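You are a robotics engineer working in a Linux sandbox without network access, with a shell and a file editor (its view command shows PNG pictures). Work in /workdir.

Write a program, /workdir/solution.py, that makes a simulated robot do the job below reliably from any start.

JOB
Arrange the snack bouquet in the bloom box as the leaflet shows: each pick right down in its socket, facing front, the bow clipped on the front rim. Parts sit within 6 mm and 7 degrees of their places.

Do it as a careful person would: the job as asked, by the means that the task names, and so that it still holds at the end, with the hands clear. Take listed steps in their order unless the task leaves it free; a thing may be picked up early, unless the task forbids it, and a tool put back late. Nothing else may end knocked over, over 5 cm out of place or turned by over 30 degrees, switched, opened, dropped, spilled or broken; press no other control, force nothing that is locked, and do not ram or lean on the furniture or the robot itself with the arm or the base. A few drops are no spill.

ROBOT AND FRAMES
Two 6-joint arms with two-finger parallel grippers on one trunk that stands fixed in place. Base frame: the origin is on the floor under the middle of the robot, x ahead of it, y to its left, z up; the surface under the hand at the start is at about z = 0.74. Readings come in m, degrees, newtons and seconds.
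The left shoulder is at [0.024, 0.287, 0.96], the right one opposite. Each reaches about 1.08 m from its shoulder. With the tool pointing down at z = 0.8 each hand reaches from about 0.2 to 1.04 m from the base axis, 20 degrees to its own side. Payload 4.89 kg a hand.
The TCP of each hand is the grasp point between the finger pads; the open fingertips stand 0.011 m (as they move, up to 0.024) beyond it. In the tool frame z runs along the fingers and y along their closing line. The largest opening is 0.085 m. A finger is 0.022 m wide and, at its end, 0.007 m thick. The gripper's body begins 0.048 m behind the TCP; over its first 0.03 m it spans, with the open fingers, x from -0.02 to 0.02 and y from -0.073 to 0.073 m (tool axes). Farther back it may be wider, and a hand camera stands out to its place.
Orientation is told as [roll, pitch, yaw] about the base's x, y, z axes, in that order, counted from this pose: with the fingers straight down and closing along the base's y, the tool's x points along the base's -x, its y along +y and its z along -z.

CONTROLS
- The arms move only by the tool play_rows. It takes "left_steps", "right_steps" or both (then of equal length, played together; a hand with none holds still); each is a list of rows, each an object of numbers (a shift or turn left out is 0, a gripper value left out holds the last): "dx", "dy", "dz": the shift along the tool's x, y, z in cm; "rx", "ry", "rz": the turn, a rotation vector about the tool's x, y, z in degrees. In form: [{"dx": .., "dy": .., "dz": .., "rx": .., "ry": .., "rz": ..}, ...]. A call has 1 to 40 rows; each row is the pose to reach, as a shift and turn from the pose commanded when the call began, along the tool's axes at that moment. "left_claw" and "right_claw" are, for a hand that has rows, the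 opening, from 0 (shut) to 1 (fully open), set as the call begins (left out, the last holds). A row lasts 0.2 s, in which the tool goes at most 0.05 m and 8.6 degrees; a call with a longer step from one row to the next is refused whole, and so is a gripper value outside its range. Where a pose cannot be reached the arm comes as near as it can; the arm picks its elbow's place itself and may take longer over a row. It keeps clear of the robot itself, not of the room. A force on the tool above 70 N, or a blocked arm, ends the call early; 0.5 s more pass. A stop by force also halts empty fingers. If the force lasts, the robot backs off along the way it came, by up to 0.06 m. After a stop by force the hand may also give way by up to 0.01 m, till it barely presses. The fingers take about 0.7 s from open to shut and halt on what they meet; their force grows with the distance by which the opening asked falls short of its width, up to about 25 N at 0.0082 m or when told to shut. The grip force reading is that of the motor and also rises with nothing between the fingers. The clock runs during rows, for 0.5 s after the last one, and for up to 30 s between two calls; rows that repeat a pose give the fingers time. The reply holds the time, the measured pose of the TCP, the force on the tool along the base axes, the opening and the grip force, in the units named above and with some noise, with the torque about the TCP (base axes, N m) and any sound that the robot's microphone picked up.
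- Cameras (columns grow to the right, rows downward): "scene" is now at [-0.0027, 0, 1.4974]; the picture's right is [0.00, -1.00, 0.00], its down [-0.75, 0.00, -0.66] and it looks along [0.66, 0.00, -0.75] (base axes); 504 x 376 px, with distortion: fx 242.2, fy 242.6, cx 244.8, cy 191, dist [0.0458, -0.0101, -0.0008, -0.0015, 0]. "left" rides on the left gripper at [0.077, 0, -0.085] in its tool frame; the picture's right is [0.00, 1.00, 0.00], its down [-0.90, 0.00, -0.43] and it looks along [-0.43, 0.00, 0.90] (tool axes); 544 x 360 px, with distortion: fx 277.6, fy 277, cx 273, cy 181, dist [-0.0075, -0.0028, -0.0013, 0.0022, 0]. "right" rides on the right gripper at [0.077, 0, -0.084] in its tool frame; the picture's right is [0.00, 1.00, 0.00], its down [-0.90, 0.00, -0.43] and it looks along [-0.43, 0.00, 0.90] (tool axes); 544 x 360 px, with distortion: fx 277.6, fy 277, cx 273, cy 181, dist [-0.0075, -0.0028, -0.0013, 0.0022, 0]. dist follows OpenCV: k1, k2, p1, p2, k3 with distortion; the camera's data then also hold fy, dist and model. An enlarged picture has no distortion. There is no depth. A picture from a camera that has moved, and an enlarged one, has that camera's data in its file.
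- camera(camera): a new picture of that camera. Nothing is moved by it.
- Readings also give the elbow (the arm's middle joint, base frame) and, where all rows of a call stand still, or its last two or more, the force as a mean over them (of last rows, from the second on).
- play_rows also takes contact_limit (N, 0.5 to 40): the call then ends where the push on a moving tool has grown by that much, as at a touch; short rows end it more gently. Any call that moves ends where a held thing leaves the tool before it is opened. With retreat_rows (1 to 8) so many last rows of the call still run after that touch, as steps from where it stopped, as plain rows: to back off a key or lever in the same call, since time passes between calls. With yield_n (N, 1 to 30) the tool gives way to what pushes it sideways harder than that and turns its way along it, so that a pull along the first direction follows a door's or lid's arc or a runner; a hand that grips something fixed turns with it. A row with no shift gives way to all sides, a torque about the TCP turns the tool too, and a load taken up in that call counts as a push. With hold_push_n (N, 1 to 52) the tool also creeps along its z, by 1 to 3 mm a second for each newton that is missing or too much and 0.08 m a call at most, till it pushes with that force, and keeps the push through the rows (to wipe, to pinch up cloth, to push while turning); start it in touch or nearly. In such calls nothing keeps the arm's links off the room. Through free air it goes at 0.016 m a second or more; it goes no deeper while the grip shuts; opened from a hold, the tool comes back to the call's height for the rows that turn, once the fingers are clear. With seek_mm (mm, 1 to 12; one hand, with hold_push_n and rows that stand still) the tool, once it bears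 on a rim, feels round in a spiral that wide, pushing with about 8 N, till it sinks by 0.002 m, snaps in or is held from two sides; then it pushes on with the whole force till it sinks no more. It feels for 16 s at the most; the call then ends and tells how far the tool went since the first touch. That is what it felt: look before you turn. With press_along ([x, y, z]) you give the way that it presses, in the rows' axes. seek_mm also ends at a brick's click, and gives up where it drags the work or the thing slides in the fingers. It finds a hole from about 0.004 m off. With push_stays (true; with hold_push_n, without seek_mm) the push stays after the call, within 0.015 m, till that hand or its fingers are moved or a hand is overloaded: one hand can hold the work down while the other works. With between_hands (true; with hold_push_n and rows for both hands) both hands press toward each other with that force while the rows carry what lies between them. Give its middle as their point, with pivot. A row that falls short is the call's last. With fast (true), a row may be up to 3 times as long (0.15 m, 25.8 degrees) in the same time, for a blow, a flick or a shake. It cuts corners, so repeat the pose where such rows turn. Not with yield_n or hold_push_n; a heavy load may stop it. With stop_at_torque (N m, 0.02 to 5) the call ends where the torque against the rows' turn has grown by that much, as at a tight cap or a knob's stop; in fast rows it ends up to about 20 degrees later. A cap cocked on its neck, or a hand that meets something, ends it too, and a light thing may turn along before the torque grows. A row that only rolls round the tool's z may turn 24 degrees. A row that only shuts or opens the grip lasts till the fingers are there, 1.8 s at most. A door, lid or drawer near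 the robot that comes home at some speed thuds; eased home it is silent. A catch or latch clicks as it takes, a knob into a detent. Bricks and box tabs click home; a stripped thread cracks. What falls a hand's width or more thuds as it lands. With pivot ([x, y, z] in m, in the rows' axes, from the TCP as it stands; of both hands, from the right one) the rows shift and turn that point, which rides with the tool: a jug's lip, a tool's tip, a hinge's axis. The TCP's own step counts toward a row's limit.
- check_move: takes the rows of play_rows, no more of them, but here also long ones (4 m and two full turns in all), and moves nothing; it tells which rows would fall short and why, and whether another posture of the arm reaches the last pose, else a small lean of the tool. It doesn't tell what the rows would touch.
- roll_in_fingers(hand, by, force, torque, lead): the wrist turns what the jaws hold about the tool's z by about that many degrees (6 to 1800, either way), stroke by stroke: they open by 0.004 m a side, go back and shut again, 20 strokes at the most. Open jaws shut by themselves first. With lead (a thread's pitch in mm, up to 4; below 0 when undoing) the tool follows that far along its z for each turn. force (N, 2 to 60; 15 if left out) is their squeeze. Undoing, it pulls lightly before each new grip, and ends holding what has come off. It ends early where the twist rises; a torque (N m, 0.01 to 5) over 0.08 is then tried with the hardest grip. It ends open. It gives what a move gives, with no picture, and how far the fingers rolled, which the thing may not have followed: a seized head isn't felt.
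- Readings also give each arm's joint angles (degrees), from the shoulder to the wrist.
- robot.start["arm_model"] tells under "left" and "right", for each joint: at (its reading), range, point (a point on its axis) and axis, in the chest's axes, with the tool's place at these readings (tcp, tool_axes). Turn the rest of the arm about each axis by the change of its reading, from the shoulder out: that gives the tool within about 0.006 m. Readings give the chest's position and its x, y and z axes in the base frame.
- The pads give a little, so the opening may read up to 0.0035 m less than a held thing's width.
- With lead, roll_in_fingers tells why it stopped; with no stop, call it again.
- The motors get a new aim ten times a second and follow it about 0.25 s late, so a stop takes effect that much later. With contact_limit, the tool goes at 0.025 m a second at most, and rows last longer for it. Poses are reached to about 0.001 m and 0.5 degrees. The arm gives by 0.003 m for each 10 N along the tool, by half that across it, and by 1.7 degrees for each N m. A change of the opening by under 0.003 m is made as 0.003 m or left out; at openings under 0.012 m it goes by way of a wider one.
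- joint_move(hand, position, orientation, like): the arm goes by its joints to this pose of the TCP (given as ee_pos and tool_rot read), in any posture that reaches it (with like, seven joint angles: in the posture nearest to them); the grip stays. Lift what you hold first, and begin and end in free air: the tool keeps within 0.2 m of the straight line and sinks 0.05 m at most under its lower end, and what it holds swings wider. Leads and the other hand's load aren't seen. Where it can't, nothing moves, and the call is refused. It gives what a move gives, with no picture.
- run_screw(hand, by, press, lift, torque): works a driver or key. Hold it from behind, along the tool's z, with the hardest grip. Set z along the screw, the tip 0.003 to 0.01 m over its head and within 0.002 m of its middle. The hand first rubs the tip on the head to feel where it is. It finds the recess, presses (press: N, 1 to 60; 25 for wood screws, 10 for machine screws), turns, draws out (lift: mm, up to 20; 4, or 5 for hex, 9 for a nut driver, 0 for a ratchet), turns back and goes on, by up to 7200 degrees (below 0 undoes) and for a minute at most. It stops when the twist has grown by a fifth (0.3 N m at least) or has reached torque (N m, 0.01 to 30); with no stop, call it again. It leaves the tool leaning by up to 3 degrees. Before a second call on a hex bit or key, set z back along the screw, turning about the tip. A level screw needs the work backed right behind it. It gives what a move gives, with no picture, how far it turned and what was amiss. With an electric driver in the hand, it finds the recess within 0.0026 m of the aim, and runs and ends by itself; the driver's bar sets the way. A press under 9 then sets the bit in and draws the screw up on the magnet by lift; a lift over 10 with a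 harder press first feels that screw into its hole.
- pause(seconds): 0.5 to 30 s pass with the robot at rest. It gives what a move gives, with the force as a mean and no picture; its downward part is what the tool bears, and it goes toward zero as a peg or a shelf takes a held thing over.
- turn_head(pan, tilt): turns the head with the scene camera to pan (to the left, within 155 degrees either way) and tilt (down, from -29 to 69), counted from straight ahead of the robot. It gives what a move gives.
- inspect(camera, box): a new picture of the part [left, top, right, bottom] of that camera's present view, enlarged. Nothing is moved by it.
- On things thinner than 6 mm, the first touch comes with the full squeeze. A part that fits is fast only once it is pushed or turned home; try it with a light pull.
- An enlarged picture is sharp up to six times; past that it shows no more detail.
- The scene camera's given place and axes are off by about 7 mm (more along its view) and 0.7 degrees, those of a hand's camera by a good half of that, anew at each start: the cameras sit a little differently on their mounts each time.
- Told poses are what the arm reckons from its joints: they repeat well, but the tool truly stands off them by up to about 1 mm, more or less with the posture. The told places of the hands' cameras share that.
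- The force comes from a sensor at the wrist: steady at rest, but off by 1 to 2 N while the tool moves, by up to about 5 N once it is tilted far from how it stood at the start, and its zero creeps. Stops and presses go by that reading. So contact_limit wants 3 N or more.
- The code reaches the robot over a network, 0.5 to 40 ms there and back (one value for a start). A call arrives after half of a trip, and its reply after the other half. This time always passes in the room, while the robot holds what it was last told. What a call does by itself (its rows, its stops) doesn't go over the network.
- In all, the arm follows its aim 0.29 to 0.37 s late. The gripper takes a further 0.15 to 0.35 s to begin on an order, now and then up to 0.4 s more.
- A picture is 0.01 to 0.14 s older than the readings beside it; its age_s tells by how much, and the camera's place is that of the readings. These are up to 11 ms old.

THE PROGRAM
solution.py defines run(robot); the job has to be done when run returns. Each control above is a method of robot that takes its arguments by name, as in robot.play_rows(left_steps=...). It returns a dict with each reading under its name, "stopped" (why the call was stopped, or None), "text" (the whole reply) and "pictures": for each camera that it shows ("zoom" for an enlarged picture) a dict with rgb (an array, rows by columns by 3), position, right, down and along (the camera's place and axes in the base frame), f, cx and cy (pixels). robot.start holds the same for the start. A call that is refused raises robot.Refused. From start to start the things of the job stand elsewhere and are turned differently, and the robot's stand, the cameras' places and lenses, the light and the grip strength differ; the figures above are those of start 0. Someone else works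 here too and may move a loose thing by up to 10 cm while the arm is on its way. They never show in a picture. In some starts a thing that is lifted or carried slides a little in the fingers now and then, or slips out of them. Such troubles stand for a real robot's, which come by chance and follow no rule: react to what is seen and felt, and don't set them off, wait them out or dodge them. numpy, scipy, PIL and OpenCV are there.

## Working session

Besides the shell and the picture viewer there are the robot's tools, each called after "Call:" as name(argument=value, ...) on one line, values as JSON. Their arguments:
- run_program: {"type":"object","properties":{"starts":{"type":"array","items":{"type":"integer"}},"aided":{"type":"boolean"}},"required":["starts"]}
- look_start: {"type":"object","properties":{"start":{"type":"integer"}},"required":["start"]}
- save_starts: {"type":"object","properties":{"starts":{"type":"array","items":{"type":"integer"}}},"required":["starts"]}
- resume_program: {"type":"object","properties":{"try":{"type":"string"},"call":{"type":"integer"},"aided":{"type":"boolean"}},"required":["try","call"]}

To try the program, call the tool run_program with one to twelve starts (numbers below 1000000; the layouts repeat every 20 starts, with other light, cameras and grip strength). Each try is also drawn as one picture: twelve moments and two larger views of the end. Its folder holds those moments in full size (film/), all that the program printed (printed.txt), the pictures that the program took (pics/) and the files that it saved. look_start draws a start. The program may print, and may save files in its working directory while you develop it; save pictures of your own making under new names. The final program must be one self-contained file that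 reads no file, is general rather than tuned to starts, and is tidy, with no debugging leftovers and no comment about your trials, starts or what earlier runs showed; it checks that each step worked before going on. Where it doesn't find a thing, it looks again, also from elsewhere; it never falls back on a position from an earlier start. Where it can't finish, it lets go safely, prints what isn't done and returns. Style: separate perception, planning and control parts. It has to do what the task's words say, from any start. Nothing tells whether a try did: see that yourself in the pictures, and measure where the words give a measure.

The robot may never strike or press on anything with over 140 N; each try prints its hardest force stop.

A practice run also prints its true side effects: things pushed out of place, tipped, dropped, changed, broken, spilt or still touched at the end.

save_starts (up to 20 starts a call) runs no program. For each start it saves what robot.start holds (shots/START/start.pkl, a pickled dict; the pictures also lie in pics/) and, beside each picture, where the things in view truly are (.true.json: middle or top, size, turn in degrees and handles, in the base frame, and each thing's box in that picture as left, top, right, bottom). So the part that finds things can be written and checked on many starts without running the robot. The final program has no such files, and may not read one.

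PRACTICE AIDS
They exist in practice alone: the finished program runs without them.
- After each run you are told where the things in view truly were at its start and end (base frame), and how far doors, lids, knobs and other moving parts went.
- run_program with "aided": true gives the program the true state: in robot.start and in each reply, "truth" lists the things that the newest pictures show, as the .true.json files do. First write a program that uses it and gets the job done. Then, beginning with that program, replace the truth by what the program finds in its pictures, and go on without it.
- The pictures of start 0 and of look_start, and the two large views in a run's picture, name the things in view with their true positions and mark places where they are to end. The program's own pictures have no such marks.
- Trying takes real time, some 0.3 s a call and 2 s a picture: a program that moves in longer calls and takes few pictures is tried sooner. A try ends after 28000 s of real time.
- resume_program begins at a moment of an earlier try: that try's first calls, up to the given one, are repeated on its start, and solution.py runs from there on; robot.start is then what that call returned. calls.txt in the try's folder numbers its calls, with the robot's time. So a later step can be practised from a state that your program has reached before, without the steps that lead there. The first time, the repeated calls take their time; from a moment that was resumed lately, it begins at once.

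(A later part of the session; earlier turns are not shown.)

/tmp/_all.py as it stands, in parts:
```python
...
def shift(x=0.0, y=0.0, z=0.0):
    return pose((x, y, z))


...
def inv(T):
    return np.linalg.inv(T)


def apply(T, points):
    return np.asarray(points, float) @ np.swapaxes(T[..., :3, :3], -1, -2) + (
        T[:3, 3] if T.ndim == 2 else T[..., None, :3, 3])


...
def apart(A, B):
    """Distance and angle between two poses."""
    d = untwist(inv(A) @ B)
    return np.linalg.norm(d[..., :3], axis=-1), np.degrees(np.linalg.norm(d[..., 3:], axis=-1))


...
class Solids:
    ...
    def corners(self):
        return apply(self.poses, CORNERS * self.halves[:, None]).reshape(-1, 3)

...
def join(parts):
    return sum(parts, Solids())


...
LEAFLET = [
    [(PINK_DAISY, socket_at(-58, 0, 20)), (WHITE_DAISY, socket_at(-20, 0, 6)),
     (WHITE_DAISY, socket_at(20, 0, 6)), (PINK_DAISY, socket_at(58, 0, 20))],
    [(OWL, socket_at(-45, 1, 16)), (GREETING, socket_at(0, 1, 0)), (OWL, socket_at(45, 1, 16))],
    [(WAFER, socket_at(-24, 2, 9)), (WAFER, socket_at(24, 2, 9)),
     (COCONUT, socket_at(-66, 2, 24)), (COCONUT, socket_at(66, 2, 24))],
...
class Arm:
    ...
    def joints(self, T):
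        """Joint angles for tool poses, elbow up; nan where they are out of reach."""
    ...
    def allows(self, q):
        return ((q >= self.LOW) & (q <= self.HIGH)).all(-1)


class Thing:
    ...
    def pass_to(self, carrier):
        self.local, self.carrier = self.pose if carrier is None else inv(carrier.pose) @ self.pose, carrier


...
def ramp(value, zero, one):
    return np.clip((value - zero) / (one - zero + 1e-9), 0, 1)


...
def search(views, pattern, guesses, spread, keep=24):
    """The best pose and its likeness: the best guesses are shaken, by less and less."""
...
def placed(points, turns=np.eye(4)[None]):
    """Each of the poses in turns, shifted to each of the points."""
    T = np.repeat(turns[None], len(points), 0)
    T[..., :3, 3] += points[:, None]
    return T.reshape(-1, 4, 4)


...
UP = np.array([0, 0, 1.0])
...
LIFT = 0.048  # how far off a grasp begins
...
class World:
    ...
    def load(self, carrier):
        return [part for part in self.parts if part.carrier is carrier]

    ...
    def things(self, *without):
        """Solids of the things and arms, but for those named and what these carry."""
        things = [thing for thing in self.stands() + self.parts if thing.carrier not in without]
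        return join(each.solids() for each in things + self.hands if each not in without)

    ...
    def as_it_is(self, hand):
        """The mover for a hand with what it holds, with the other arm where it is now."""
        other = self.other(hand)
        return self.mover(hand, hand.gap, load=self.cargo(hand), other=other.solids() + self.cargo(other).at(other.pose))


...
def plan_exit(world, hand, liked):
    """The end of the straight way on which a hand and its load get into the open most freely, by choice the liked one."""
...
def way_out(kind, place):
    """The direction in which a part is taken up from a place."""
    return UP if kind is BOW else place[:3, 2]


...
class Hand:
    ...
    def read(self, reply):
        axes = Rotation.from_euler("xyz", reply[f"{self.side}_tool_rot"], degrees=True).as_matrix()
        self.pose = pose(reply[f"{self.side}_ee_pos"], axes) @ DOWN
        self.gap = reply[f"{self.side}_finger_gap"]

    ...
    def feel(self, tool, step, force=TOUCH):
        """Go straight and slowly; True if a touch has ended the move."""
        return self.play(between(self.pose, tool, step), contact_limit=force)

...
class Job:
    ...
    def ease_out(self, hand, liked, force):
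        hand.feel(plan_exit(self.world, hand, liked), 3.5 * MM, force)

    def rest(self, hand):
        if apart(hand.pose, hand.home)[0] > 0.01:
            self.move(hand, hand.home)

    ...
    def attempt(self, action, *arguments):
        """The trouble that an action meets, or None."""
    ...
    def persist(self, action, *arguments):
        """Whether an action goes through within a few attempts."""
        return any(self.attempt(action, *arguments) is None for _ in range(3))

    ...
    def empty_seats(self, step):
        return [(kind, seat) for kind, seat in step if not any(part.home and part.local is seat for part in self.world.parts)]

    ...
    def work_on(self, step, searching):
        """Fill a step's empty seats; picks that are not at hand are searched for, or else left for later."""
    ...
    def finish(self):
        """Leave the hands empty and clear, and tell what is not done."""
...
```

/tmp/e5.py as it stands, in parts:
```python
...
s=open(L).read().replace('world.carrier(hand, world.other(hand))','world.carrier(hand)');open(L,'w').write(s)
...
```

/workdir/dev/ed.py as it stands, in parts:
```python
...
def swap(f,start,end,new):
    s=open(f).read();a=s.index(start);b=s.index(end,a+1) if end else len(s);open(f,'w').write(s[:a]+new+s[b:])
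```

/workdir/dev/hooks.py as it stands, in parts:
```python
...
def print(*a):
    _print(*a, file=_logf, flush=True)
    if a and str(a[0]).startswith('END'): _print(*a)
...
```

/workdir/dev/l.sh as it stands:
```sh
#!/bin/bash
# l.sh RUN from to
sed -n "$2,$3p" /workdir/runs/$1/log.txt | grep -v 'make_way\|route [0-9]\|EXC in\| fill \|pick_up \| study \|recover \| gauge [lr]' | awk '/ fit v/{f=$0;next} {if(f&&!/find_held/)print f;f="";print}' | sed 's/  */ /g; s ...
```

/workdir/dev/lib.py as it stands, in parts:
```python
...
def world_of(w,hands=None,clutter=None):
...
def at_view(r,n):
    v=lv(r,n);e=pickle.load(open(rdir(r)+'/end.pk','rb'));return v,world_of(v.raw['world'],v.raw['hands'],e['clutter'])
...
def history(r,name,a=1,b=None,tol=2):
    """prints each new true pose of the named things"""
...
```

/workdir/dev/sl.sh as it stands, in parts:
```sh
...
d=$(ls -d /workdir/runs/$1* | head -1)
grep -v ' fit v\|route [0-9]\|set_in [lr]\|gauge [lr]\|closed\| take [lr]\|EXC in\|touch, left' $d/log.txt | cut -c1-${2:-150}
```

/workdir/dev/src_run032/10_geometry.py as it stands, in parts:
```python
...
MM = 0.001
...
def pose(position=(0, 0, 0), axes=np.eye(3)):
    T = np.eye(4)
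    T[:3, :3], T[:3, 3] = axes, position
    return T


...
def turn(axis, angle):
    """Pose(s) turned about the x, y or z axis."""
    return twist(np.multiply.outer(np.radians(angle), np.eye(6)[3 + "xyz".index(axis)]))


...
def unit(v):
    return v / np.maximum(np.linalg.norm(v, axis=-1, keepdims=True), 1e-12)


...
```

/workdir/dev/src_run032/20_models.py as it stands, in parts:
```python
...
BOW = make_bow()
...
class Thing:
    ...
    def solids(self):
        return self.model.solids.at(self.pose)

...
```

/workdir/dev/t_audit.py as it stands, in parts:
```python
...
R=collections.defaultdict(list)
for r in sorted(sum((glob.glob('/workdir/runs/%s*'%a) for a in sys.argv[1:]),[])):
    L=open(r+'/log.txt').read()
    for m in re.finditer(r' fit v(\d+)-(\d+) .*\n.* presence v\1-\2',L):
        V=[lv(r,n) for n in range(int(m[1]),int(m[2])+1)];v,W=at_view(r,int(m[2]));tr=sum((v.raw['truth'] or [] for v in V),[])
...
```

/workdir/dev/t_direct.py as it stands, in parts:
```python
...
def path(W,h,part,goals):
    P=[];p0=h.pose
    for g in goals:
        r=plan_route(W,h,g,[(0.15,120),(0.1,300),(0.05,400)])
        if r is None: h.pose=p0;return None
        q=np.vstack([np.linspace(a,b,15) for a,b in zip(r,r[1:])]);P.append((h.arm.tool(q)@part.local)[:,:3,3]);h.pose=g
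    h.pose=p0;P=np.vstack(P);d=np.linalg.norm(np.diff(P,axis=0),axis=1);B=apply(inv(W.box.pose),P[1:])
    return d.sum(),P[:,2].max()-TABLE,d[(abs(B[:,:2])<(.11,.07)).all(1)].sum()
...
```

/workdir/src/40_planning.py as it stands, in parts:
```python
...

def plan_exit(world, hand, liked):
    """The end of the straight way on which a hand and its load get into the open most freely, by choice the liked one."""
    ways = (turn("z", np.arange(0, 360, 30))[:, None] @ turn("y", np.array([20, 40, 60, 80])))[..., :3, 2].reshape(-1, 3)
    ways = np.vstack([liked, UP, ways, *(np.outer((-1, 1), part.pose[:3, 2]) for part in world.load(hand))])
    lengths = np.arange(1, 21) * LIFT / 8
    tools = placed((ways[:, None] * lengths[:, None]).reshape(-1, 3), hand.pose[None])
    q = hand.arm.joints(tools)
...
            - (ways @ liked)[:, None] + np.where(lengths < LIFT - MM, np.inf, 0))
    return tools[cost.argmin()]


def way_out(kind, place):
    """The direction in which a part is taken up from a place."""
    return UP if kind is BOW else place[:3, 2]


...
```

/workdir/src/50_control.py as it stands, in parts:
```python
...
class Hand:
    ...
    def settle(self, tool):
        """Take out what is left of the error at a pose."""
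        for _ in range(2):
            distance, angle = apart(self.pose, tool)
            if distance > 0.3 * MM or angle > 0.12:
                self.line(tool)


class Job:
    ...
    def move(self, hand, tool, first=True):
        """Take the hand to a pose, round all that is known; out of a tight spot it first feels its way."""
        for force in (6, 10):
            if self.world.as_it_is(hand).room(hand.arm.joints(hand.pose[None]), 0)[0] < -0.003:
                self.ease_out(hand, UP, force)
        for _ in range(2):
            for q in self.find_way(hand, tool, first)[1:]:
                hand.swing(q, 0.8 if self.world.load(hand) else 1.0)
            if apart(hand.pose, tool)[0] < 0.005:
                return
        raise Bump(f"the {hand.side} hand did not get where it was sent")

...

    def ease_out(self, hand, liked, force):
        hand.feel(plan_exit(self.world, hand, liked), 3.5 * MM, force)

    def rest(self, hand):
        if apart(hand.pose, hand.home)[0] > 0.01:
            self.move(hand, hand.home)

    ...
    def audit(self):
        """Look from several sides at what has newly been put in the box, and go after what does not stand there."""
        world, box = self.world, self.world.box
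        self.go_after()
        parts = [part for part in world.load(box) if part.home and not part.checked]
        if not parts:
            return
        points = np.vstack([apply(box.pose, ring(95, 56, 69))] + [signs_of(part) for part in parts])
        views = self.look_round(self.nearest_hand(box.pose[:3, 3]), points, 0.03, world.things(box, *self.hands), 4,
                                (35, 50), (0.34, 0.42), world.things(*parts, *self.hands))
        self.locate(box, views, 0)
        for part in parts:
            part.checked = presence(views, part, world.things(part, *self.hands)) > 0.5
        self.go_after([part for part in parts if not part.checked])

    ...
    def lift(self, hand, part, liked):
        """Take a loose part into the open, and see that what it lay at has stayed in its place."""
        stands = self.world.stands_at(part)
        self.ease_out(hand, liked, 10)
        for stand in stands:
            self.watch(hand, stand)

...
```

```bash
cd /workdir && cat dev/mkres.py | cut -c1-260; cat build.sh; cat dev/main_try.py dev/main_over.py; cat dev/inject.py | cut -c1-200; grep -n 'find_standing v49' runs/032_start97/log.txt
```

```text
"""mkres.py RUN VIEW main : builds solution.py with the world of that view embedded; main has go(job)"""
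import sys,pickle,base64,glob,subprocess
run,view,main=sys.argv[1:4]
d=sorted(glob.glob(f'/workdir/runs/{run}*'))[0]
v=pickle.load(open(f'{d}/v{int(view):03d}.pk','rb'));e=pickle.load(open(d+'/end.pk','rb'))
blob=base64.b64encode(pickle.dumps(dict(world=v['world'],clutter=e['clutter'],mounts=e['mounts']))).decode()
open('/workdir/dev/_res.py','w').write(f'''
import base64
_S = pickle.loads(base64.b64decode("{blob}"))
KINDS = {{k.name: k for k in (PINK_DAISY, WHITE_DAISY, OWL, GREETING, COCONUT, WAFER, MONEY, BOW, BOX, RACKS[0][0], RACKS[1][0])}}
def run(robot):
    spy = Spy(robot); spy.start = dict(robot.pause(seconds=0.5)); spy.start['pictures'] = {{}}
    for n in ('scene', 'left', 'right'): spy.start['pictures'][n] = list(robot.camera(camera=n)['pictures'].values())[0]
    job = Job(spy); W = job.world; by = {{h.side: h for h in W.hands}}; by[None] = None
    for n, T, c, *fl in _S['world']['things']:
        fl = fl or (c == 'bloom box', False)
        if fl[0]: T = min((s for st in LEAFLET for k, s in st), key=lambda s: apart(s, T)[0])
        t = Thing(KINDS[n], T, by[c]); t.home, t.pinched = fl
        if n == 'bloom box': W.box = by[n] = t
        elif 'rack' in n: W.racks.append(t); by[n] = t
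        else: W.parts.append(t)
    W.bare = _S['world']['bare']; W.missing = [Thing(KINDS[n], pose(p)) for n, p in _S['world']['missing']]
    W.clutter = Solids(*_S['clutter'], [''] * len(_S['clutter'][1]))
    for h in W.hands: h.eye.mount = _S['mounts'][h.side]; h.held_gap = h.gap
    try: go(job)
    except Exception: traceback.print_exc(file=_logf)
    _dump(); print('END')
'''+open(f'/workdir/dev/{main}.py').read())
subprocess.run(['/workdir/build.sh','_res'])
#!/bin/bash
# build.sh [dev main file]: without argument the final program
cd /workdir
if [ -z "$1" ]; then cat src/*.py > solution.py; else cat src/*.py dev/hooks.py dev/$1.py > solution.py; fi
python3 dev/names.py; python3 -c "import ast;ast.parse(open('solution.py').read())"; wc -l solution.py
def run(robot):
    t0 = time.process_time()
    try: _run(Spy(robot))
    except Exception: traceback.print_exc(file=_logf); _print('CRASH')
    _dump()
    print('END', [k.name for st in LEAFLET for k, _ in JOB.empty_seats(st)], 'cpu %.0f' % (time.process_time() - t0))
# practice only: let held parts fall near or over the box, to exercise the recovery
INJ = dict(p=0.16, left=None, rng=None, n=2)
_gauge2 = Job.gauge
def _g2(s, hand, part):
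    _gauge2(s, hand, part); r = INJ['rng']; INJ['left'] = None
    if not part.pinched and INJ['n'] > 0 and r.random() < INJ['p']: INJ['left'] = r.uniform(0.12, 0.25 + 1.6 * max(part.model.hold[2], 0))
Job.gauge = _g2
_grasp = Job.grasp
def _gr(s, *a, **k): INJ['left'] = None; _grasp(s, *a, **k)
Job.grasp = _gr
_swing = Hand.swing
def _sw(s, q, pace):
    if INJ['left'] is not None and JOB.world.load(s):
        a = s.arm.joints(s.pose); d = np.linalg.norm(np.diff(s.arm.tool(np.linspace(a, q, 20))[:, :3, 3], axis=0), axis=1).sum()
        if d > INJ['left']:
            _swing(s, a + (q - a) * INJ['left'] / d, pace); INJ['left'] = None; INJ['n'] -= 1; part = JOB.world.load(s)[0]
            _p('DROP', part.model.name, _short(part.pose)); s.fingers(s.gap + 0.012); raise Trouble('injected drop')
        INJ['left'] -= d
    _swing(s, q, pace)
Hand.swing = _sw
_attempt = Job.attempt
def _at(s, *a):
    if LOG['t'] > 3400: raise RuntimeError('time cap')
    return _attempt(s, *a)
Job.attempt = _at
def run(robot):
    t0 = time.process_time(); INJ['rng'] = np.random.default_rng(zlib.crc32(robot.start['pictures']['scene']['rgb'].tobytes()))
    try: _run(Spy(robot))
    except Exception: traceback.print_exc(file=_logf); _print('CRASH')
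    _dump()
    print('END', [k.name for st in LEAFLET for k, _ in JOB.empty_seats(st)], 'cpu %.0f' % (time.process_time() - t0))
# practice only: let held parts fall at random moments, to exercise the recovery
INJ = dict(p=0.0, left=None, rng=None, kinds=None, n=0)
_grasp = Job.grasp
def _gr(s, hand, part, grip, width, pinched=False):
    _grasp(s, hand, part, grip, width, pinched); r = INJ['rng']; INJ['left'] = None
    fresh = not pinched and not getattr(s, 'passing', 0)
    if r.random() < (INJ['kinds'] or {}).get(part.model.name, INJ['p']) * (1 if fresh else 0.2) and INJ['n'] > 0:
        INJ['left'] = r.choice([r.uniform(0.01, 0.25), r.uniform(0.1, 0.8)])
Job.grasp = _gr
_swing = Hand.swing
def _sw(s, q, pace):
    if INJ['left'] is not None and JOB.world.load(s):
        a = s.arm.joints(s.pose); d = np.linalg.norm(np.diff(s.arm.tool(np.linspace(a, q, 20))[:, :3, 3], axis=0), axis=1).sum()
        if d > INJ['left']:
            _swing(s, a + (q - a) * INJ['left'] / d, pace); INJ['left'] = None; INJ['n'] -= 1; part = JOB.world.load(s)[0]
            INJ['kinds'] = {k: v for k, v in (INJ['kinds'] or {}).items() if k != part.model.name}
            _p('DROP', part.model.name, _short(part.pose)); s.fingers(s.gap + 0.012); raise Trouble('injected drop')
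        INJ['left'] -= d
    _swing(s, q, pace)
Hand.swing = _sw
def seed(robot): INJ['rng'] = np.random.default_rng(zlib.crc32(robot.start['pictures']['scene']['rgb'].tobytes()))
111:  492 c209   find_standing v49-51 pink daisy ->  
```

```bash
cd /workdir && cat > dev/go_step.py <<'E'
def go(job):
    step = [s for s in LEAFLET if job.empty_seats(s)][0]
    job.work_on(step, True); job.persist(job.audit); job.finish()
E
python3 dev/mkres.py 032_start97 51 go_step
```

```text
unused zlib
unused _run
2291 solution.py
```

Call:
resume_program(try="032_start97", call=209, aided=true)

```text
start 97: the program ran to its end; ended at 885 s after 153 calls; force stops 0; side effects: none; picture: runs/033_start97/film.png
truly, at the start (base frame, m): bloom box middle [0.714, 0.047, 0.774], turned 7.0 degrees; pink daisy pick middle [0.635, -0.232, 0.801], turned -91.0 degrees; white daisy pick middle [0.698, -0.137, 0.801], turned -91.0 degrees; white daisy pick middle [0.695, -0.233, 0.801], turned -91.0 degrees; pink daisy pick middle [0.758, -0.139, 0.801], turned -91.0 degrees; owl pick middle [0.823, -0.14, 0.828], turned -91.0 degrees; greeting pick middle [0.761, -0.235, 0.823], turned -91.0 degrees; owl pick middle [0.821, -0.236, 0.828], turned -91.0 degrees; coconut pick middle [0.519, 0.269, 0.837], turned -78.0 degrees; wafer pick middle [0.578, 0.281, 0.848], turned -78.0 degrees; wafer pick middle [0.597, 0.187, 0.848], turned -78.0 degrees; coconut pick middle [0.538, 0.175, 0.837], turned -78.0 degrees; money pick middle [0.64, 0.294, 0.874], turned -78.0 degrees; money pick middle [0.659, 0.2, 0.874], turned -78.0 degrees; money pick middle [0.699, 0.306, 0.874], turned -78.0 degrees; clip-on bow middle [0.639, -0.136, 0.786], turned -91.0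 degrees
truly, at the end (base frame, m): bloom box middle [0.757, 0.067, 0.774], turned 16.0 degrees; pink daisy pick middle [0.7, 0.002, 0.821], turned 20.0 degrees; white daisy pick middle [0.747, 0.016, 0.825], turned 15.0 degrees; white daisy pick middle [0.793, 0.03, 0.823], turned 12.0 degrees; pink daisy pick middle [0.84, 0.044, 0.821], turned 16.0 degrees; owl pick middle [0.822, -0.141, 0.828], turned -91.0 degrees; greeting pick middle [0.76, -0.235, 0.823], turned -91.0 degrees; owl pick middle [0.819, -0.236, 0.828], turned -91.0 degrees; coconut pick middle [0.519, 0.269, 0.837], turned -78.0 degrees; wafer pick middle [0.578, 0.281, 0.848], turned -78.0 degrees; wafer pick middle [0.597, 0.187, 0.848], turned -78.0 degrees; coconut pick middle [0.538, 0.175, 0.837], turned -78.0 degrees; money pick middle [0.64, 0.294, 0.874], turned -78.0 degrees; money pick middle [0.659, 0.2, 0.874], turned -78.0 degrees; money pick middle [0.699, 0.306, 0.874], turned -78.0 degrees; clip-on bow middle [0.638, -0.136, 0.786], turned -91.0 degrees
END
```

```bash
cd /workdir && bash dev/l.sh 033_start97 1 100 130 | head -50;  python3 - <<'E'
exec(open('/workdir/dev/lib.py').read())
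history('033_start97','bloom',1,None,1)
E
```

```text
 0 hunt pink daisy
 512 find_loose v1-3 pink daisy -> (<[745. -19. 788.] -118> 0.043) 
 543 find_loose v4-6 pink daisy -> (<[694. 56. 857.] 23> 0.056) 
 543 fit v4-6 -> Fit([689.83 54.96 855.12] 27.2 sh 0.44 n 144) 
 574 find_loose v7-12 pink daisy -> (<[713. -30. 839.] 164> 0.063) [4s]
 574 fit v7-12 -> Fit([710.86 -26.53 838.87] 141.2 sh 0.89 n 322) 
 610 find_loose v13-18 pink daisy -> (<[713. -28. 839.] 132> 0.093) [4s]
 610 fit v13-18 -> Fit([710.68 -26.74 839.14] 140.6 sh 0.89 n 317) 
 632 find_loose v19-21 pink daisy -> (<[711. -23. 831.] 166> 0.069) 
 632 fit v19-21 -> Fit([710.65 -26.97 838.94] 142.0 sh 0.87 n 159) 
 657 find_loose v22-27 pink daisy -> (<[710. -25. 834.] 164> 0.031) [4s]
 657 fit v22-27 -> Fit([710.38 -26.81 839.23] 141.3 sh 0.89 n 324) 
 657 plan_rescue pink daisy -> (right <[ -3. -0. -10.] 6> 0.008 0.022) [3s]
 657 pinch pink daisy right
 682 presence v28-28 pink daisy -> 1.000 
 690 closed right 2.3 36.6 [-0.1, -0.8, 1.5]
 690 ease_out right
 698 fit v29-29 -> Fit([712.01 47. 740. ] 6.5 sh 0.04 n 310) 
Trouble: the bloom box is not where it was.
 700 closed right 2.3 36.3 [0.0, 0.3, 1.4]
 700 find_again bloom box
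 700 park left
 700 park right
 708 find_stand v30-30 bloom box -> (<[755. 42. 740.] 15> 0.332) 
 724 find_stand v31-33 bloom box -> (<[758. 66. 740.] 16> 0.488) 
 724 fit v31-33 -> Fit([757.29 66.44 740. ] 16.2 sh 0.89 n 1602) 
 724 hand_over right pink daisy
 742 find_held v34-36 pink daisy -> <[ 542. -123. 958.] -161> 
 742 gauge moved [-1.13 -0.16 3.62] [ 1.03 -16.42 5.98] gap 2.3
Trouble: the pink daisy has slid too far in the fingers.
 744 closed right 2.3 36.6 [0.2, 1.7, 1.2]
 744 hand_over right pink daisy
 767 find_held v37-39 pink daisy -> <[ 511. -201. 950.] -0> 
 767 gauge moved [0.48 0.48 1.05] [-0.05 0.19 0.02] gap 2.3
 790 closed left 6.8 42.4 [2.3, -1.0, -7.1]
 803 set_in left pink daisy
 817 find_held v40-42 pink daisy -> <[ 510. -141. 796.] -60> 
 817 gauge moved [ 0.72 -0.46 -4.27] [ 0.17 -0.08 0.48] gap 7.2
 836 fit v44-44 -> Fit([756.92 66.79 740. ] 16.2 sh 0.90 n 248) 
 843 force [-0.8 0.4 -0.2]
 850 force [2. 0.6 1.8]
 855 touch, left [2.58 0.35 8.72] F [0.5, 0.5, 2.1] gap 0.0072
 861 audit 
 878 fit v45-48 -> Fit([757.09 66.41 740. ] 16.2 sh 0.88 n 1917) 
 878 presence v45-48 white daisy -> 0.913 
 878 presence v45-48 pink daisy -> 0.844 
 878 presence v45-48 white daisy -> 0.995 
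 878 presence v45-48 pink daisy -> 0.970 
 878 finish 
Not done: in step 2, one owl is not in its place.
v1 t503 bloom bo [714, 47, 774, 7, 0]
v29 t698 bloom bo [757, 67, 774, 16, 0]
```

```bash
cd /workdir && python3 - <<'E'
import sys;sys.path.insert(0,'/workdir/dev');from ed import *
swap(C,'''    def ease_out(self''','''    def rest(''','''    def ease_out(self, hand, liked):
        """Feel a way into the open; where something holds the hand back, other ways are tried before more force is."""
        barred = []
        for force in (3, 3, 3, 3, 4, 4, 6, 10):
            goal = plan_exit(self.world, hand, liked, barred[-3:])
            barred.append(unit((goal - hand.pose)[:3, 3]))
            if not hand.feel(goal, 2 * MM, force):
                return

''')
sub(C,'''        for force in (6, 10):
            if self.world.as_it_is(hand).room(hand.arm.joints(hand.pose[None]), 0)[0] < -0.003:
                self.ease_out(hand, UP, force)
''','''        for _ in range(2):
            if self.world.as_it_is(hand).room(hand.arm.joints(hand.pose[None]), 0)[0] < -0.003:
                self.ease_out(hand, UP)
''')
sub(C,'self.ease_out(hand, liked, 10)','self.ease_out(hand, liked)')
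swap(L,'def plan_exit(','def way_out(','''def plan_exit(world, hand, liked, barred):
    """The end of the freest straight way into the open for a hand and its load: by choice the liked one, and no barred one."""
    ways = (turn("z", np.arange(0, 360, 30))[:, None] @ turn("y", np.array([20, 40, 60, 80])))[..., :3, 2].reshape(-1, 3)
    ways = np.vstack([liked, UP, ways, *(np.outer((-1, 1), part.pose[:3, 2]) for part in world.load(hand))])
    lengths = np.arange(1, 21) * LIFT / 8
    tools = placed((ways[:, None] * lengths[:, None]).reshape(-1, 3), hand.pose[None])
    q = hand.arm.joints(tools)
    room = np.where(hand.arm.allows(q), world.as_it_is(hand).room(np.nan_to_num(q), 0.025), -1).reshape(len(ways), -1)
    cost = (np.cumsum((np.maximum(0.002 - room, 0) / 0.004) ** 2, 1) + 8 * ramp(room, 0.025, 0) + 15 * lengths
            + (1 - ways @ liked)[:, None] + np.where(lengths < LIFT - MM, np.inf, 0))
    for way in barred:
        cost *= 1 + 3 * ramp(ways @ way, 0.7, 1)[:, None]
    return tools[cost.argmin()]


''')
E
grep -n 'def between' -A10 src/10_geometry.py; grep -n 'closed right 2.3 36.6' runs/033_start97/log.txt | head -1
cat > dev/go_exit.py <<'E'
def go(job):
    W = job.world; p = [p for p in W.parts if p.carrier is None][0]; h = job.hands[1]; p.pass_to(h); p.pinched = True
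    job.attempt(job.lift, h, p, -h.pose[:3, 2])
E
python3 dev/mkres.py 033_start97 28 go_exit
```

```text
72:def between(A, B, step=0.01, angle=3.0, most=39):
73-    """Poses on the straight way from A (left out) to B."""
74-    length, swing = apart(A, B)
75-    n = min(int(np.ceil(max(length / step, swing / angle, 1))), most)
76-    return A @ twist(untwist(inv(A) @ B) * np.linspace(1 / n, 1, n)[:, None])
77-
78-
79-class Solids:
80-    """Cuboids, each with a pose, half sizes and the name of its colour."""
81-
82-    def __init__(self, poses=(), halves=(), colours=()):
21:  690 c74     closed right 2.3 36.6 [-0.1, -0.8, 1.5]
unused zlib
unused _run
2299 solution.py
```

Call:
resume_program(try="033_start97", call=287, aided=true)

```text
start 97: the program ran to its end; ended at 745 s after 31 calls; force stops 0; side effects: bq pink2 is still touched; picture: runs/034_start97/film.png
truly, at the start (base frame, m): bloom box middle [0.714, 0.047, 0.774], turned 7.0 degrees; pink daisy pick middle [0.635, -0.232, 0.801], turned -91.0 degrees; white daisy pick middle [0.698, -0.137, 0.801], turned -91.0 degrees; white daisy pick middle [0.695, -0.233, 0.801], turned -91.0 degrees; pink daisy pick middle [0.758, -0.139, 0.801], turned -91.0 degrees; owl pick middle [0.823, -0.14, 0.828], turned -91.0 degrees; greeting pick middle [0.761, -0.235, 0.823], turned -91.0 degrees; owl pick middle [0.821, -0.236, 0.828], turned -91.0 degrees; coconut pick middle [0.519, 0.269, 0.837], turned -78.0 degrees; wafer pick middle [0.578, 0.281, 0.848], turned -78.0 degrees; wafer pick middle [0.597, 0.187, 0.848], turned -78.0 degrees; coconut pick middle [0.538, 0.175, 0.837], turned -78.0 degrees; money pick middle [0.64, 0.294, 0.874], turned -78.0 degrees; money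 pick middle [0.659, 0.2, 0.874], turned -78.0 degrees; money pick middle [0.699, 0.306, 0.874], turned -78.0 degrees; clip-on bow middle [0.639, -0.136, 0.786], turned -91.0 degrees
truly, at the end (base frame, m): bloom box middle [0.75, 0.126, 0.774], turned 12.0 degrees; pink daisy pick middle [0.686, 0.066, 0.821], turned 9.0 degrees; white daisy pick middle [0.736, 0.078, 0.837], turned 14.0 degrees; white daisy pick middle [0.783, 0.086, 0.823], turned 8.0 degrees; pink daisy pick middle [0.523, -0.148, 1.037], turned 131.0 degrees; owl pick middle [0.822, -0.141, 0.828], turned -91.0 degrees; greeting pick middle [0.76, -0.235, 0.823], turned -91.0 degrees; owl pick middle [0.819, -0.236, 0.828], turned -91.0 degrees; coconut pick middle [0.519, 0.27, 0.837], turned -78.0 degrees; wafer pick middle [0.577, 0.282, 0.848], turned -78.0 degrees; wafer pick middle [0.597, 0.188, 0.848], turned -78.0 degrees; coconut pick middle [0.538, 0.176, 0.837], turned -78.0 degrees; money pick middle [0.639, 0.295, 0.874], turned -78.0 degrees; money pick middle [0.659, 0.202, 0.874], turned -78.0 degrees; money pick middle [0.698, 0.308, 0.874], turned -78.0 degrees; clip-on bow middle [0.638, -0.136, 0.786], turned -91.0 degrees
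END
```

```bash
cd /workdir && grep -n ' 6[89][0-9]\.' runs/033_start97/calls.txt; cat runs/034_start97/log.txt | cut -c1-120 | head -30
```

```text
284:284 682.3 s play_rows
285:285 682.3 s inspect
286:286 688.1 s play_rows
287:287 690.2 s play_rows
288:288 698.3 s play_rows
289:289 698.3 s inspect
    0 c0  ease_out right
  693 c1   touch, left [ 45.54  73.56 -79.64] F [0.0, -0.8, 3.2] gap 0.0029
  694 c2   touch, left [  5.1  -17.59 -39.38] F [0.5, -1.6, 2.7] gap 0.0023
  696 c3   touch, left [-17.88  33.15 -26.51] F [-0.1, 0.4, 1.6] gap 0.0023
  698 c4   touch, left [ 28.92 -25.51  -1.45] F [-0.5, 1.7, 2.4] gap 0.0023
  699 c5   touch, left [ 72.77  33.78 -69.  ] F [1.4, -0.8, 2.8] gap 0.0023
  701 c6   touch, left [-30.78 -14.56 -84.43] F [0.0, -0.2, 0.9] gap 0.0023
  707 c8  fit v1-1 -> Fit([717.16  48.38 740.  ] 6.0 sh 0.06 n 408) 
Trouble: the bloom box is not where it was.
  709 c9  closed right 2.3 36.1 [-1.8, -1.0, -0.1]
  709 c9  find_again bloom box
  709 c9   park left
  709 c9   park right
  709 c9    ease_out right
  710 c10     touch, left [ 77.84 -26.73 -59.01] F [-0.9, -0.7, 1.8] gap 0.0023
  711 c11     touch, left [ 26.05  40.11 -43.61] F [-0.3, 0.3, 1.7] gap 0.0023
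  713 c12     touch, left [-17.44  34.84 -26.31] F [0.8, 0.0, 0.8] gap 0.0023
  714 c13     touch, left [61.62 11.01  9.68] F [-2.1, 0.6, 1.9] gap 0.0023
  715 c14     touch, left [ 65.35 -34.2  -67.78] F [-0.4, 0.0, 2.7] gap 0.0023
  717 c15     touch, left [ 25.3   39.15 -43.02] F [-0.3, -0.7, 1.2] gap 0.0023
  731 c21   find_stand v2-2 bloom box -> (<[756. 102. 740.] 11> 0.273) 
  744 c27   find_stand v3-5 bloom box -> (<[750. 125. 740.] 11> 0.490) 
  744 c27   fit v3-5 -> Fit([750.   125.34 740.  ] 11.7 sh 0.89 n 1566) 
END
```

```bash
cd /workdir && python3 - <<'E'
import sys;sys.path.insert(0,'/workdir/dev');from ed import *
swap(C,'''    def ease_out(self''','''    def rest(''','''    def ease_out(self, hand, liked, force):
        hand.feel(plan_exit(self.world, hand, liked), 3.5 * MM, force)

''')
sub(C,'''        for _ in range(2):
            if self.world.as_it_is(hand).room(hand.arm.joints(hand.pose[None]), 0)[0] < -0.003:
                self.ease_out(hand, UP)
''','''        for force in (6, 10):
            if self.world.as_it_is(hand).room(hand.arm.joints(hand.pose[None]), 0)[0] < -0.003:
                self.ease_out(hand, UP, force)
''')
sub(C,'self.ease_out(hand, liked)\n','self.ease_out(hand, liked, 10)\n')
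sub(L,'''def plan_exit(world, hand, liked, barred):
    """The end of the freest straight way into the open for a hand and its load: by choice the liked one, and no barred one."""''','''def plan_exit(world, hand, liked):
    """The end of the straight way on which a hand and its load get into the open most freely, by choice the liked one."""''')
sub(L,'''    for way in barred:
        cost *= 1 + 3 * ramp(ways @ way, 0.7, 1)[:, None]
''','')
sub(L,'+ (1 - ways @ liked)[:, None]','- (ways @ liked)[:, None]')
sub(C,'world.things(part, *self.hands)) > 0.5\n','world.things(part, *self.hands)) > 0.57\n')
E
bash dev/l.sh 032_start89 755 935 110 | grep -v 'closed\|set_in\|find_held\| fit ' | head -70; bash dev/l.sh 032_start94 345 385 110| grep -v 'closed\|set_in\|find_held\| fit '
```

```text
 3470 gauge moved [ 0.34 -2.52 -0.47] [-1.26 0.07 0.13] gap 11.2
 3492 force [-1.7 1.2 1.3]
 3500 force [-1.1 0.1 1.6]
 3504 force [-1.2 0. 1.7]
 3508 force [-1.4 1.3 1.7]
Trouble: the coconut did not go into its seat.
 3530 gauge moved [ 4.99 5.31 -1.99] [ 1.87 -2.04 0.06] gap 10.8
 3554 force [-1.9 0.7 1.2]
 3562 force [-2.9 -0.5 5.9]
 3567 touch, left [-0.61 0.16 9.23] F [-2.4, 0.2, 2.2] gap 0.0108
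 3572 audit 
 3601 presence v355-358 wafer -> 0.829 
 3601 presence v355-358 coconut -> 0.888 
 3601 presence v355-358 wafer -> 0.936 
 3601 presence v355-358 coconut -> 0.877 
 3601 take right money
 3649 gauge moved [0.25 0.67 1.1 ] [ 0.18 -0.13 0.04] gap 1.1
 3675 force [ 0.2 -0.2 -0.7]
 3678 touch, left [ 5.98 -0.54 17.58] F [0.8, -0.1, 1.0] gap 0.0011
Trouble: the money did not go into its seat.
 3710 gauge moved [-6.34 0.13 -2.8 ] [0.06 1.63 0.17] gap 1.1
 3735 force [ 0.2 -0.7 -0.8]
 3743 force [ 1.2 -0.6 -0.8]
 3747 force [ 1. 0.3 -1. ]
 3750 force [ 0.5 -0.1 -0.9]
Trouble: the money did not go into its seat.
 3780 gauge moved [-14.13 -0.22 -3.65] [-0.09 3.55 0.91] gap 1.1
Trouble: no room to put the money in as it is held.
 3795 gauge moved [0.46 0.33 1.81] [0.09 0.07 0.43] gap 1.1
Trouble: no room to put the money in as it is held.
 3797 lay_down right money
 3818 lose money
 3823 take right money
 3867 gauge moved [-0.42 0.61 1.55] [ 0.07 -0.01 -1.05] gap 1.1
 3888 force [ 0.7 -0.7 -0.1]
 3891 touch, left [ 8.27 -0.49 15.66] F [0.6, -0.3, 0.2] gap 0.0011
Trouble: the money did not go into its seat.
 3916 gauge moved [-6.62 0.07 -1.93] [-0.04 1.76 -0.73] gap 1.1
 3940 force [ 0.5 -0.5 -0.5]
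 3948 force [ 1.9 -0.1 -0.2]
 3952 force [ 2. -0.2 1.1]
 3955 force [ 1. -0.3 -0.6]
Trouble: the money did not go into its seat.
 1477 gauge moved [-0.39 -0.1 1.24] [-0.73 0.23 -0.07] gap 10.8
 1504 force [-0.2 1.2 0. ]
 1507 touch, left [ 0.08 -0.05 13.74] F [-0.6, 1.1, 1.8] gap 0.0108
Trouble: the wafer did not go into its seat.
 1533 gauge moved [0.39 3.51 1.6 ] [ 1.74 -0.37 1.02] gap 10.8
 1560 force [-0.5 0.2 0.1]
 1568 force [-0.4 -0.4 2.4]
 1573 touch, left [-0.11 -0.03 10.11] F [0.1, -0.7, 1.9] gap 0.0108
 1578 take left wafer
```

```bash
cd /workdir && bash dev/l.sh 032_start89 790 1030 110 | grep 'fit\|Trouble\|take\|find_held\|touch' | head -50; grep -c 'did not go into' runs/028*/log.txt runs/031*/log.txt | sed 's/runs\///; s/\/log.txt//' | tr '\n' ' '; python3 - <<'E'
exec(open('/workdir/dev/lib.py').read())
history('032_start89','bloom',340,None,0)
E
```

```text
 3601 fit v355-358 -> Fit([690.6 -78.79 740. ] -136.7 sh 0.89 n 905) 
 3601 take right money
 3610 fit v359-359 -> Fit([734.57 149.1 740. ] -96.8 sh 0.90 n 182) 
 3649 find_held v360-362 money -> <[545. 35. 801.] 60> 
 3668 fit v364-364 -> Fit([690.71 -79.29 740. ] -136.6 sh 0.85 n 103) 
 3678 touch, left [ 5.98 -0.54 17.58] F [0.8, -0.1, 1.0] gap 0.0011
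Trouble: the money did not go into its seat.
 3710 find_held v365-367 money -> <[540. 29. 797.] 61> 
 3728 fit v369-369 -> Fit([690.85 -79.25 740. ] -136.6 sh 0.84 n 109) 
Trouble: the money did not go into its seat.
 3780 find_held v370-372 money -> <[531. 36. 796.] 1> 
Trouble: no room to put the money in as it is held.
 3795 find_held v373-375 money -> <[545. 35. 802.] 1> 
Trouble: no room to put the money in as it is held.
 3823 take right money
 3833 fit v376-376 -> Fit([734.65 148.7 740. ] -96.9 sh 0.95 n 137) 
 3867 find_held v377-379 money -> <[545. 36. 802.] -31> 
 3882 fit v381-381 -> Fit([690.79 -79.27 740. ] -136.6 sh 0.85 n 52) 
 3891 touch, left [ 8.27 -0.49 15.66] F [0.6, -0.3, 0.2] gap 0.0011
Trouble: the money did not go into its seat.
 3916 find_held v382-384 money -> <[540. 38. 798.] -31> 
 3933 fit v386-386 -> Fit([690.55 -79.35 740. ] -136.7 sh 0.89 n 66) 
Trouble: the money did not go into its seat.
 3983 find_held v387-389 money -> <[545. 35. 799.] -30> 
 4000 fit v391-391 -> Fit([690.71 -79.02 740. ] -136.7 sh 0.83 n 66) 
 4019 touch, left [ 4.21 -0.11 9.73] F [0.8, 0.7, 0.6] gap 0.0011
 4021 touch, left [4.7 0.18 9.26] F [0.5, 0.6, 2.0] gap 0.0011
 4026 take left money
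 4044 fit v392-392 -> Fit([734.75 149.44 740. ] -97.0 sh 0.84 n 249) 
 4072 find_held v393-395 money -> <[542. 1. 843.] -180> 
 4090 fit v397-397 -> Fit([690.4 -79.15 740. ] -136.9 sh 0.67 n 199) 
 4110 touch, left [-1. -0.01 10.57] F [-1.4, 0.4, 2.0] gap 0.0011
 4112 touch, left [-1.13 -0.41 10.35] F [-1.2, 0.5, 2.8] gap 0.0011
 4156 fit v401-403 -> Fit([ 405.46 -213.02 743.92] 149.2 sh 0.99 n 270) 
 4172 fit v404-406 -> Fit([ 405.61 -212.91 743.7 ] 149.2 sh 0.96 n 270) 
 4188 touch, left [-0.09 -0.02 1.33] F [0.3, -0.6, -0.1] gap 0.022
 4224 find_held v408-410 money -> <[ 415. -164. 803.] 151> 
 4274 find_held v411-413 money -> <[545. 36. 800.] 120> 
 4300 fit v415-415 -> Fit([690.93 -79.59 740. ] -137.0 sh 0.59 n 195) 
 4319 touch, left [-0.69 -0.07 9.11] F [-2.0, 1.1, 2.4] gap 0.0011
028_start60:0 028_start61:0 028_start62:0 028_start63:3 028_start64:0 028_start65:0 028_start66:6 028_start67:0 028_start68:0 028_start69:0 028_start70:0 028_start71:0 031_start78:3 031_start79:6 031_start80:0 031_start81:3 031_start82:0 031_start83:0 031_start84:3 031_start85:0 031_start86:21 031_start87:3 031_start98:0 031_start99:0 v340 t3378 bloom bo [691, -79, 774, -137, 0]
```

```bash
cd /workdir && cat > dev/t_miss.py <<'E'
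exec(open('/workdir/dev/lib.py').read())
for r in sorted(sum((glob.glob('/workdir/runs/%s*'%a) for a in sys.argv[1:]),[])):
    L=open(r+'/log.txt').read().split('\n')
    for i,l in enumerate(L):
        if not l.startswith('Trouble') or 'go into' not in l: continue
        a=max(j for j in range(i) if re.search(r' set_in [lr]',L[j]));seg=L[a:i]
        n=int(re.search(r'fit v(\d+)',[x for x in seg if ' fit v' in x][-1])[1]);v,W=at_view(r,n);h=[h for h in W.hands if W.load(h)][0];p=W.load(h)[0]
        seat=min((s for st in LEAFLET for k,s in st if k is p.model),key=lambda s:apart(W.box.pose@s@shift(z=.05),p.pose)[0])
        nxt=[x for x in L[i:i+25] if 'gauge moved' in x][:1]
        fz=[x.split()[-1].strip(']') or x.split()[-2] for x in seg if ' force ' in x];t=[re.search(r'left (\[.*?\])',x)[1] for x in seg if 'touch' in x]
        lean=np.degrees(np.arcsin(p.local[2,0]))
        print(r[14:].replace('_start','/'),n,p.model.name[:7],h.side[0],'x%.0f'%(seat[0,3]*1e3),'lean %.0f gap %.1f'%(lean,h.gap*1e3),' '.join(fz),re.sub(' +',' ',' '.join(t)),'| next',re.sub(' +',' ',re.search(r'moved (\[.*?\])',nxt[0])[1]) if nxt else '')
E
python3 dev/t_miss.py 028 031 032_start8 032_start9[0-4]
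```

```text
028/63 158 coconut r x66 lean 6 gap 13.7 1. 2. 2.9 1.3  | next [ 4.68 7.5 -4.56]
028/66 74 owl r x-45 lean -7 gap 1.2 -0.4 [-0.92 -0.7 9.2 ] | next [-7.96 -1.16 4.18]
028/66 129 money l x-46 lean -7 gap 1.2 -0.2 [-1.12 -0.48 11.25] | next [-1.66 1.55 2.86]
031/78 110 money l x-46 lean -7 gap 1.1 0.7 0.1 0.4 -0.4  | next [-10.82 0.08 -1.94]
031/79 63 pink da r x58 lean 36 gap 7.6 0.7 [-8.47 -0.12 13.68] | next [-0.79 0.25 -1.08]
031/79 105 wafer l x-24 lean -0 gap 9.2 -0.1 [ 0.04 -0.13 13.4 ] | next [1.27 2.06 0.74]
031/81 46 pink da r x58 lean 35 gap 7.7 -0.2 [-7.28 0.42 11.37] | next [-1.88 -0.59 0.01]
031/84 141 money l x-46 lean -6 gap 1.2 -1.2 -0.3 -0.5 -1.  | next [-12.38 -0.03 -1.43]
031/86 60 white d r x20 lean 3 gap 4.0 0.2 [ 0.14 -0.78 14.65] | next [ 3.75 0.25 -3.71]
031/86 65 white d r x20 lean 1 gap 4.0 -0.8 [ 0.86 -0.35 13.34] | next [ 1.22 0.34 -1.42]
031/86 70 white d r x20 lean 0 gap 4.0 -0.2 [-0.03 -0.16 11.8 ] | next [-0.43 -0.62 0.42]
031/86 75 white d r x20 lean 0 gap 4.0 -0.1 [ 0.36 -0.41 12.36] | next [-0.01 0.74 -1.32]
031/86 80 white d r x20 lean -1 gap 4.0 0.2 [-0.04 0.06 11.12] | next 
031/86 88 white d r x20 lean -1 gap 4.0 -0.1 [-0.21 0.05 12.5 ] | next 
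031/86 129 white d l x20 lean 17 gap 7.5 -1.3 [-5.04 0.59 17.3 ] | next [ 1.94 -0.93 -4.27]
031/87 169 money l x-46 lean -7 gap 1.3 -0.4 -0.6 -1.1 -1.5 [ 0.07 -0.44 3.47] | next [-14.34 -0.11 -6.16]
032/88 159 money l x-46 lean -7 gap 1.2 -0.5 [-0.99 -0.04 15.1 ] | next [0.89 0.51 0.96]
032/89 56 white d r x20 lean 7 gap 7.6 -0.7 [-1.26 -0.9 11.08] | next [4.77 0.07 2.78]
032/89 349 coconut l x66 lean 7 gap 10.8 1.3 1.6 1.7 1.7  | next [ 4.99 5.31 -1.99]
032/89 364 money r x-46 lean -21 gap 1.1 -0.7 [ 5.98 -0.54 17.58] | next [-6.34 0.13 -2.8 ]
032/89 369 money r x-46 lean -19 gap 1.1 -0.8 -0.8 -1. -0.9  | next [-14.13 -0.22 -3.65]
032/89 381 money r x-46 lean -28 gap 1.1 -0.1 [ 8.27 -0.49 15.66] | next [-6.62 0.07 -1.93]
032/89 386 money r x-46 lean -26 gap 1.1 -0.5 -0.2 1.1 -0.6  | next [-0.78 -0.2 -0.14]
032/91 206 money l x-46 lean -7 gap 1.4 1. [-1.15 0.52 10.59] | next [-9.06 -1.78 3.82]
032/94 141 wafer l x-24 lean 0 gap 10.8 0. [ 0.08 -0.05 13.74] | next [0.39 3.51 1.6 ]
032/94 152 wafer l x24 lean 0 gap 10.8 0.6 [ 0.06 0.27 14.77] | next [ 0.85 2.17 -0.16]
032/94 240 money l x0 lean -7 gap 1.2 1.1 [ 1.66 -0.31 11.35] | next [0.96 3.08 5.04]
032/94 245 money l x0 lean -7 gap 1.2 1.2 [ 1.77 -0.34 12.58] | next [ 1.09 -2.33 2.31]
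032/94 268 money l x46 lean 0 gap 1.2 1.3 [ 0.12 -0.02 14.16] | next [-0.17 -3.44 0.38]
```

```bash
cd /workdir && sed -n '/^def seat/,/^def make_box/p;/^LEAFLET/,/^$/p' src/20_models.py | head -40; grep -n 'socket' src/20_models.py | cut -c1-200; cat > dev/t_bias.py <<'E'
exec(open('/workdir/dev/lib.py').read())
import collections
R=collections.defaultdict(list)
for r in sorted(sum((glob.glob('/workdir/runs/%s*'%a) for a in sys.argv[1:]),[])):
    L=open(r+'/log.txt').read()
    for m in re.finditer(r' fit v(\d+)-.*\n.* force \[(.*)\]\n(?:.* force \[(.*)\]\n)?((?:.*\n){3})',L):
        d=pickle.load(open(f'{r}/v{int(m[1]):03d}.pk','rb'));W=world_of(d['world'],d['hands']);h=[h for h in W.hands if W.load(h)]
        if not h: continue
        h=h[0];p=W.load(h)[0];kind=p.model
        if kind is BOW: continue
        seat=min((s for st in LEAFLET for k,s in st if k is p.model),key=lambda s:apart(W.box.pose@s@shift(z=.05),p.pose)[0])
        C=kind.solids.corners();c=(C.min(0)+C.max(0))/2
        e=min([apply(inv(p.pose),np.array(t['centre']))-c for t in d['truth'] or [] if kind.name in t['name']],key=np.linalg.norm,default=np.full(3,np.nan))*1000
        if np.linalg.norm(e)>8: e=e*np.nan
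        f=np.full(3,np.nan) if not m[3] or 'go into' in m[4] else (np.array(m[3].split(),float)-np.array(m[2].split(),float))@p.pose[:3,:3]
        b=[apply(inv(W.box.pose),np.array(t['centre']))[:2]*1000 for t in d['truth'] or [] if 'bloom' in t['name']] or [[np.nan]*2]
        R[kind.name[:7],round(seat[0,3]*1e3)].append([*e,*f,*b[0]])
for k,x in R.items(): x=np.array(x);print('%-8s %4d'%k,len(x),'centre',np.nanmean(x[:,:3],0).round(1),np.nanstd(x[:,:2],0).round(1),'force',np.nanmean(x[:,3:6],0).round(1),'box',np.nanmean(x[:,6:],0).round(1),np.nanstd(x[:,6:],0).round(1))
E
python3 dev/t_bias.py 026 028 029 031 032 2>&1 | grep -v Warn
```

```text
LEAFLET = [
    [(PINK_DAISY, socket_at(-58, 0, 20)), (WHITE_DAISY, socket_at(-20, 0, 6)),
     (WHITE_DAISY, socket_at(20, 0, 6)), (PINK_DAISY, socket_at(58, 0, 20))],
    [(OWL, socket_at(-45, 1, 16)), (GREETING, socket_at(0, 1, 0)), (OWL, socket_at(45, 1, 16))],
    [(WAFER, socket_at(-24, 2, 9)), (WAFER, socket_at(24, 2, 9)),
     (COCONUT, socket_at(-66, 2, 24)), (COCONUT, socket_at(66, 2, 24))],
    [(MONEY, socket_at(-46, 3, 18)), (MONEY, socket_at(0, 3, 0)), (MONEY, socket_at(46, 3, 18))],
    [(BOW, RIM)],
]
SOCKETS = [seat for step in LEAFLET[:-1] for _, seat in step]
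BOX = Model(
    "bloom box",
    join(block(95, (53 * s, 56 * s), (36, 68), "box") + block((92 * s, 95 * s), 53, (36, 68), "box") for s in (-1, 1))
    + block(95, 56, (1, 35.9), "box") + block(95.3, 56.3, (0, 9)) + block(92, 53, (35, 36))
    + join(block(6.35, 3.7, (-4, 27.8), "socket").at(seat) for seat in SOCKETS),
    [("box", True, ring(93.5, 54.5, 60)), ("box", False, ring(70, 35, 66)), ("box", False, ring(112, 73, 0)),
     ("holder", True, np.concatenate([apply(seat, spots(0, 0, (16, 24))) for seat in SOCKETS]))])

115:def socket_at(x, row, lean):
122:    [(PINK_DAISY, socket_at(-58, 0, 20)), (WHITE_DAISY, socket_at(-20, 0, 6)),
123:     (WHITE_DAISY, socket_at(20, 0, 6)), (PINK_DAISY, socket_at(58, 0, 20))],
124:    [(OWL, socket_at(-45, 1, 16)), (GREETING, socket_at(0, 1, 0)), (OWL, socket_at(45, 1, 16))],
125:    [(WAFER, socket_at(-24, 2, 9)), (WAFER, socket_at(24, 2, 9)),
126:     (COCONUT, socket_at(-66, 2, 24)), (COCONUT, socket_at(66, 2, 24))],
127:    [(MONEY, socket_at(-46, 3, 18)), (MONEY, socket_at(0, 3, 0)), (MONEY, socket_at(46, 3, 18))],
135:    + join(block(6.35, 3.7, (-4, 27.8), "socket").at(seat) for seat in SOCKETS),
144:    sockets = [seat for kind, seat in places if kind is not BOW]
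145:    solids = block(84.2, 111.3, (0, 14), "wood") + join(block(6.3, 3.7, (-3, 18.5), "holder").at(s) for s in sockets)
149:               ("wood", False, np.concatenate([apply(seat, spots(0, 0, (4, 14))) for seat in sockets]))]
white d   -20 52 centre [-0.5  2.5 -0.6] [0.8 1.3] force [ 0.9 -0.3  3.7] box [-0. -0.] [0.5 0.5]
white d    20 60 centre [-0.4  1.7 -0.7] [1.  1.5] force [ 0.4 -0.1  3.7] box [-0.1 -0.1] [0.5 0.5]
pink da    58 52 centre [-0.3  1.3 -0.5] [0.9 1.5] force [ 0.  -0.1  3.7] box [-0.1 -0.1] [0.5 0.8]
pink da   -58 52 centre [-0.2  2.6 -0.5] [0.7 1.3] force [ 0.3 -0.2  3.6] box [-0.1 -0.2] [0.6 0.6]
owl       -45 53 centre [-0.2 -0.6 -2.6] [0.7 0.5] force [0.1 0.2 3.5] box [-0.1  0.1] [0.6 0.6]
greetin     0 52 centre [-0.3 -0.1  0.1] [0.7 0.5] force [ 0.3 -0.1  3.7] box [-0.2  0. ] [0.6 0.6]
owl        45 53 centre [ 0.3 -0.5 -2.7] [0.8 0.5] force [-0.2  0.1  3.5] box [-0.1 -0.1] [0.6 0.8]
wafer     -24 58 centre [-0.1 -0.1 -0.3] [0.8 0.6] force [ 0.1 -0.2  3.4] box [-0.1 -0. ] [0.6 0.7]
wafer      24 53 centre [ 0.  -0.  -0.3] [0.7 0.6] force [-0.1 -0.1  3.3] box [-0.2 -0. ] [0.7 0.7]
coconut   -66 55 centre [-0.1  0.1 -0.1] [0.8 0.8] force [0.2 0.2 3.6] box [0.  0.2] [0.8 0.8]
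coconut    66 58 centre [ 0.   0.1 -0.2] [0.8 0.7] force [-0.2 -0.   3.2] box [-0.1  0.1] [0.7 0.7]
money     -46 68 centre [-0.5 -0.5 -1.3] [1.4 0.8] force [ 0.1 -0.   3.4] box [-0.1  0.1] [0.8 0.7]
money       0 60 centre [-0.  -0.4 -1.3] [0.8 0.7] force [0.1 0.1 3.5] box [-0.3  0.1] [0.7 0.7]
money      46 54 centre [ 0.1 -0.3 -1.2] [1.  0.8] force [-0.1  0.1  3.2] box [-0.3 -0. ] [0.9 0.8]
```

```bash
cd /workdir && ./build.sh main_try && rm -rf dev/src_run035 && cp -r src dev/src_run035; df -h /workdir | tail -1
```

```text
unused zlib
2273 solution.py
/dev/vda        252G   11G   71G  14% /
```

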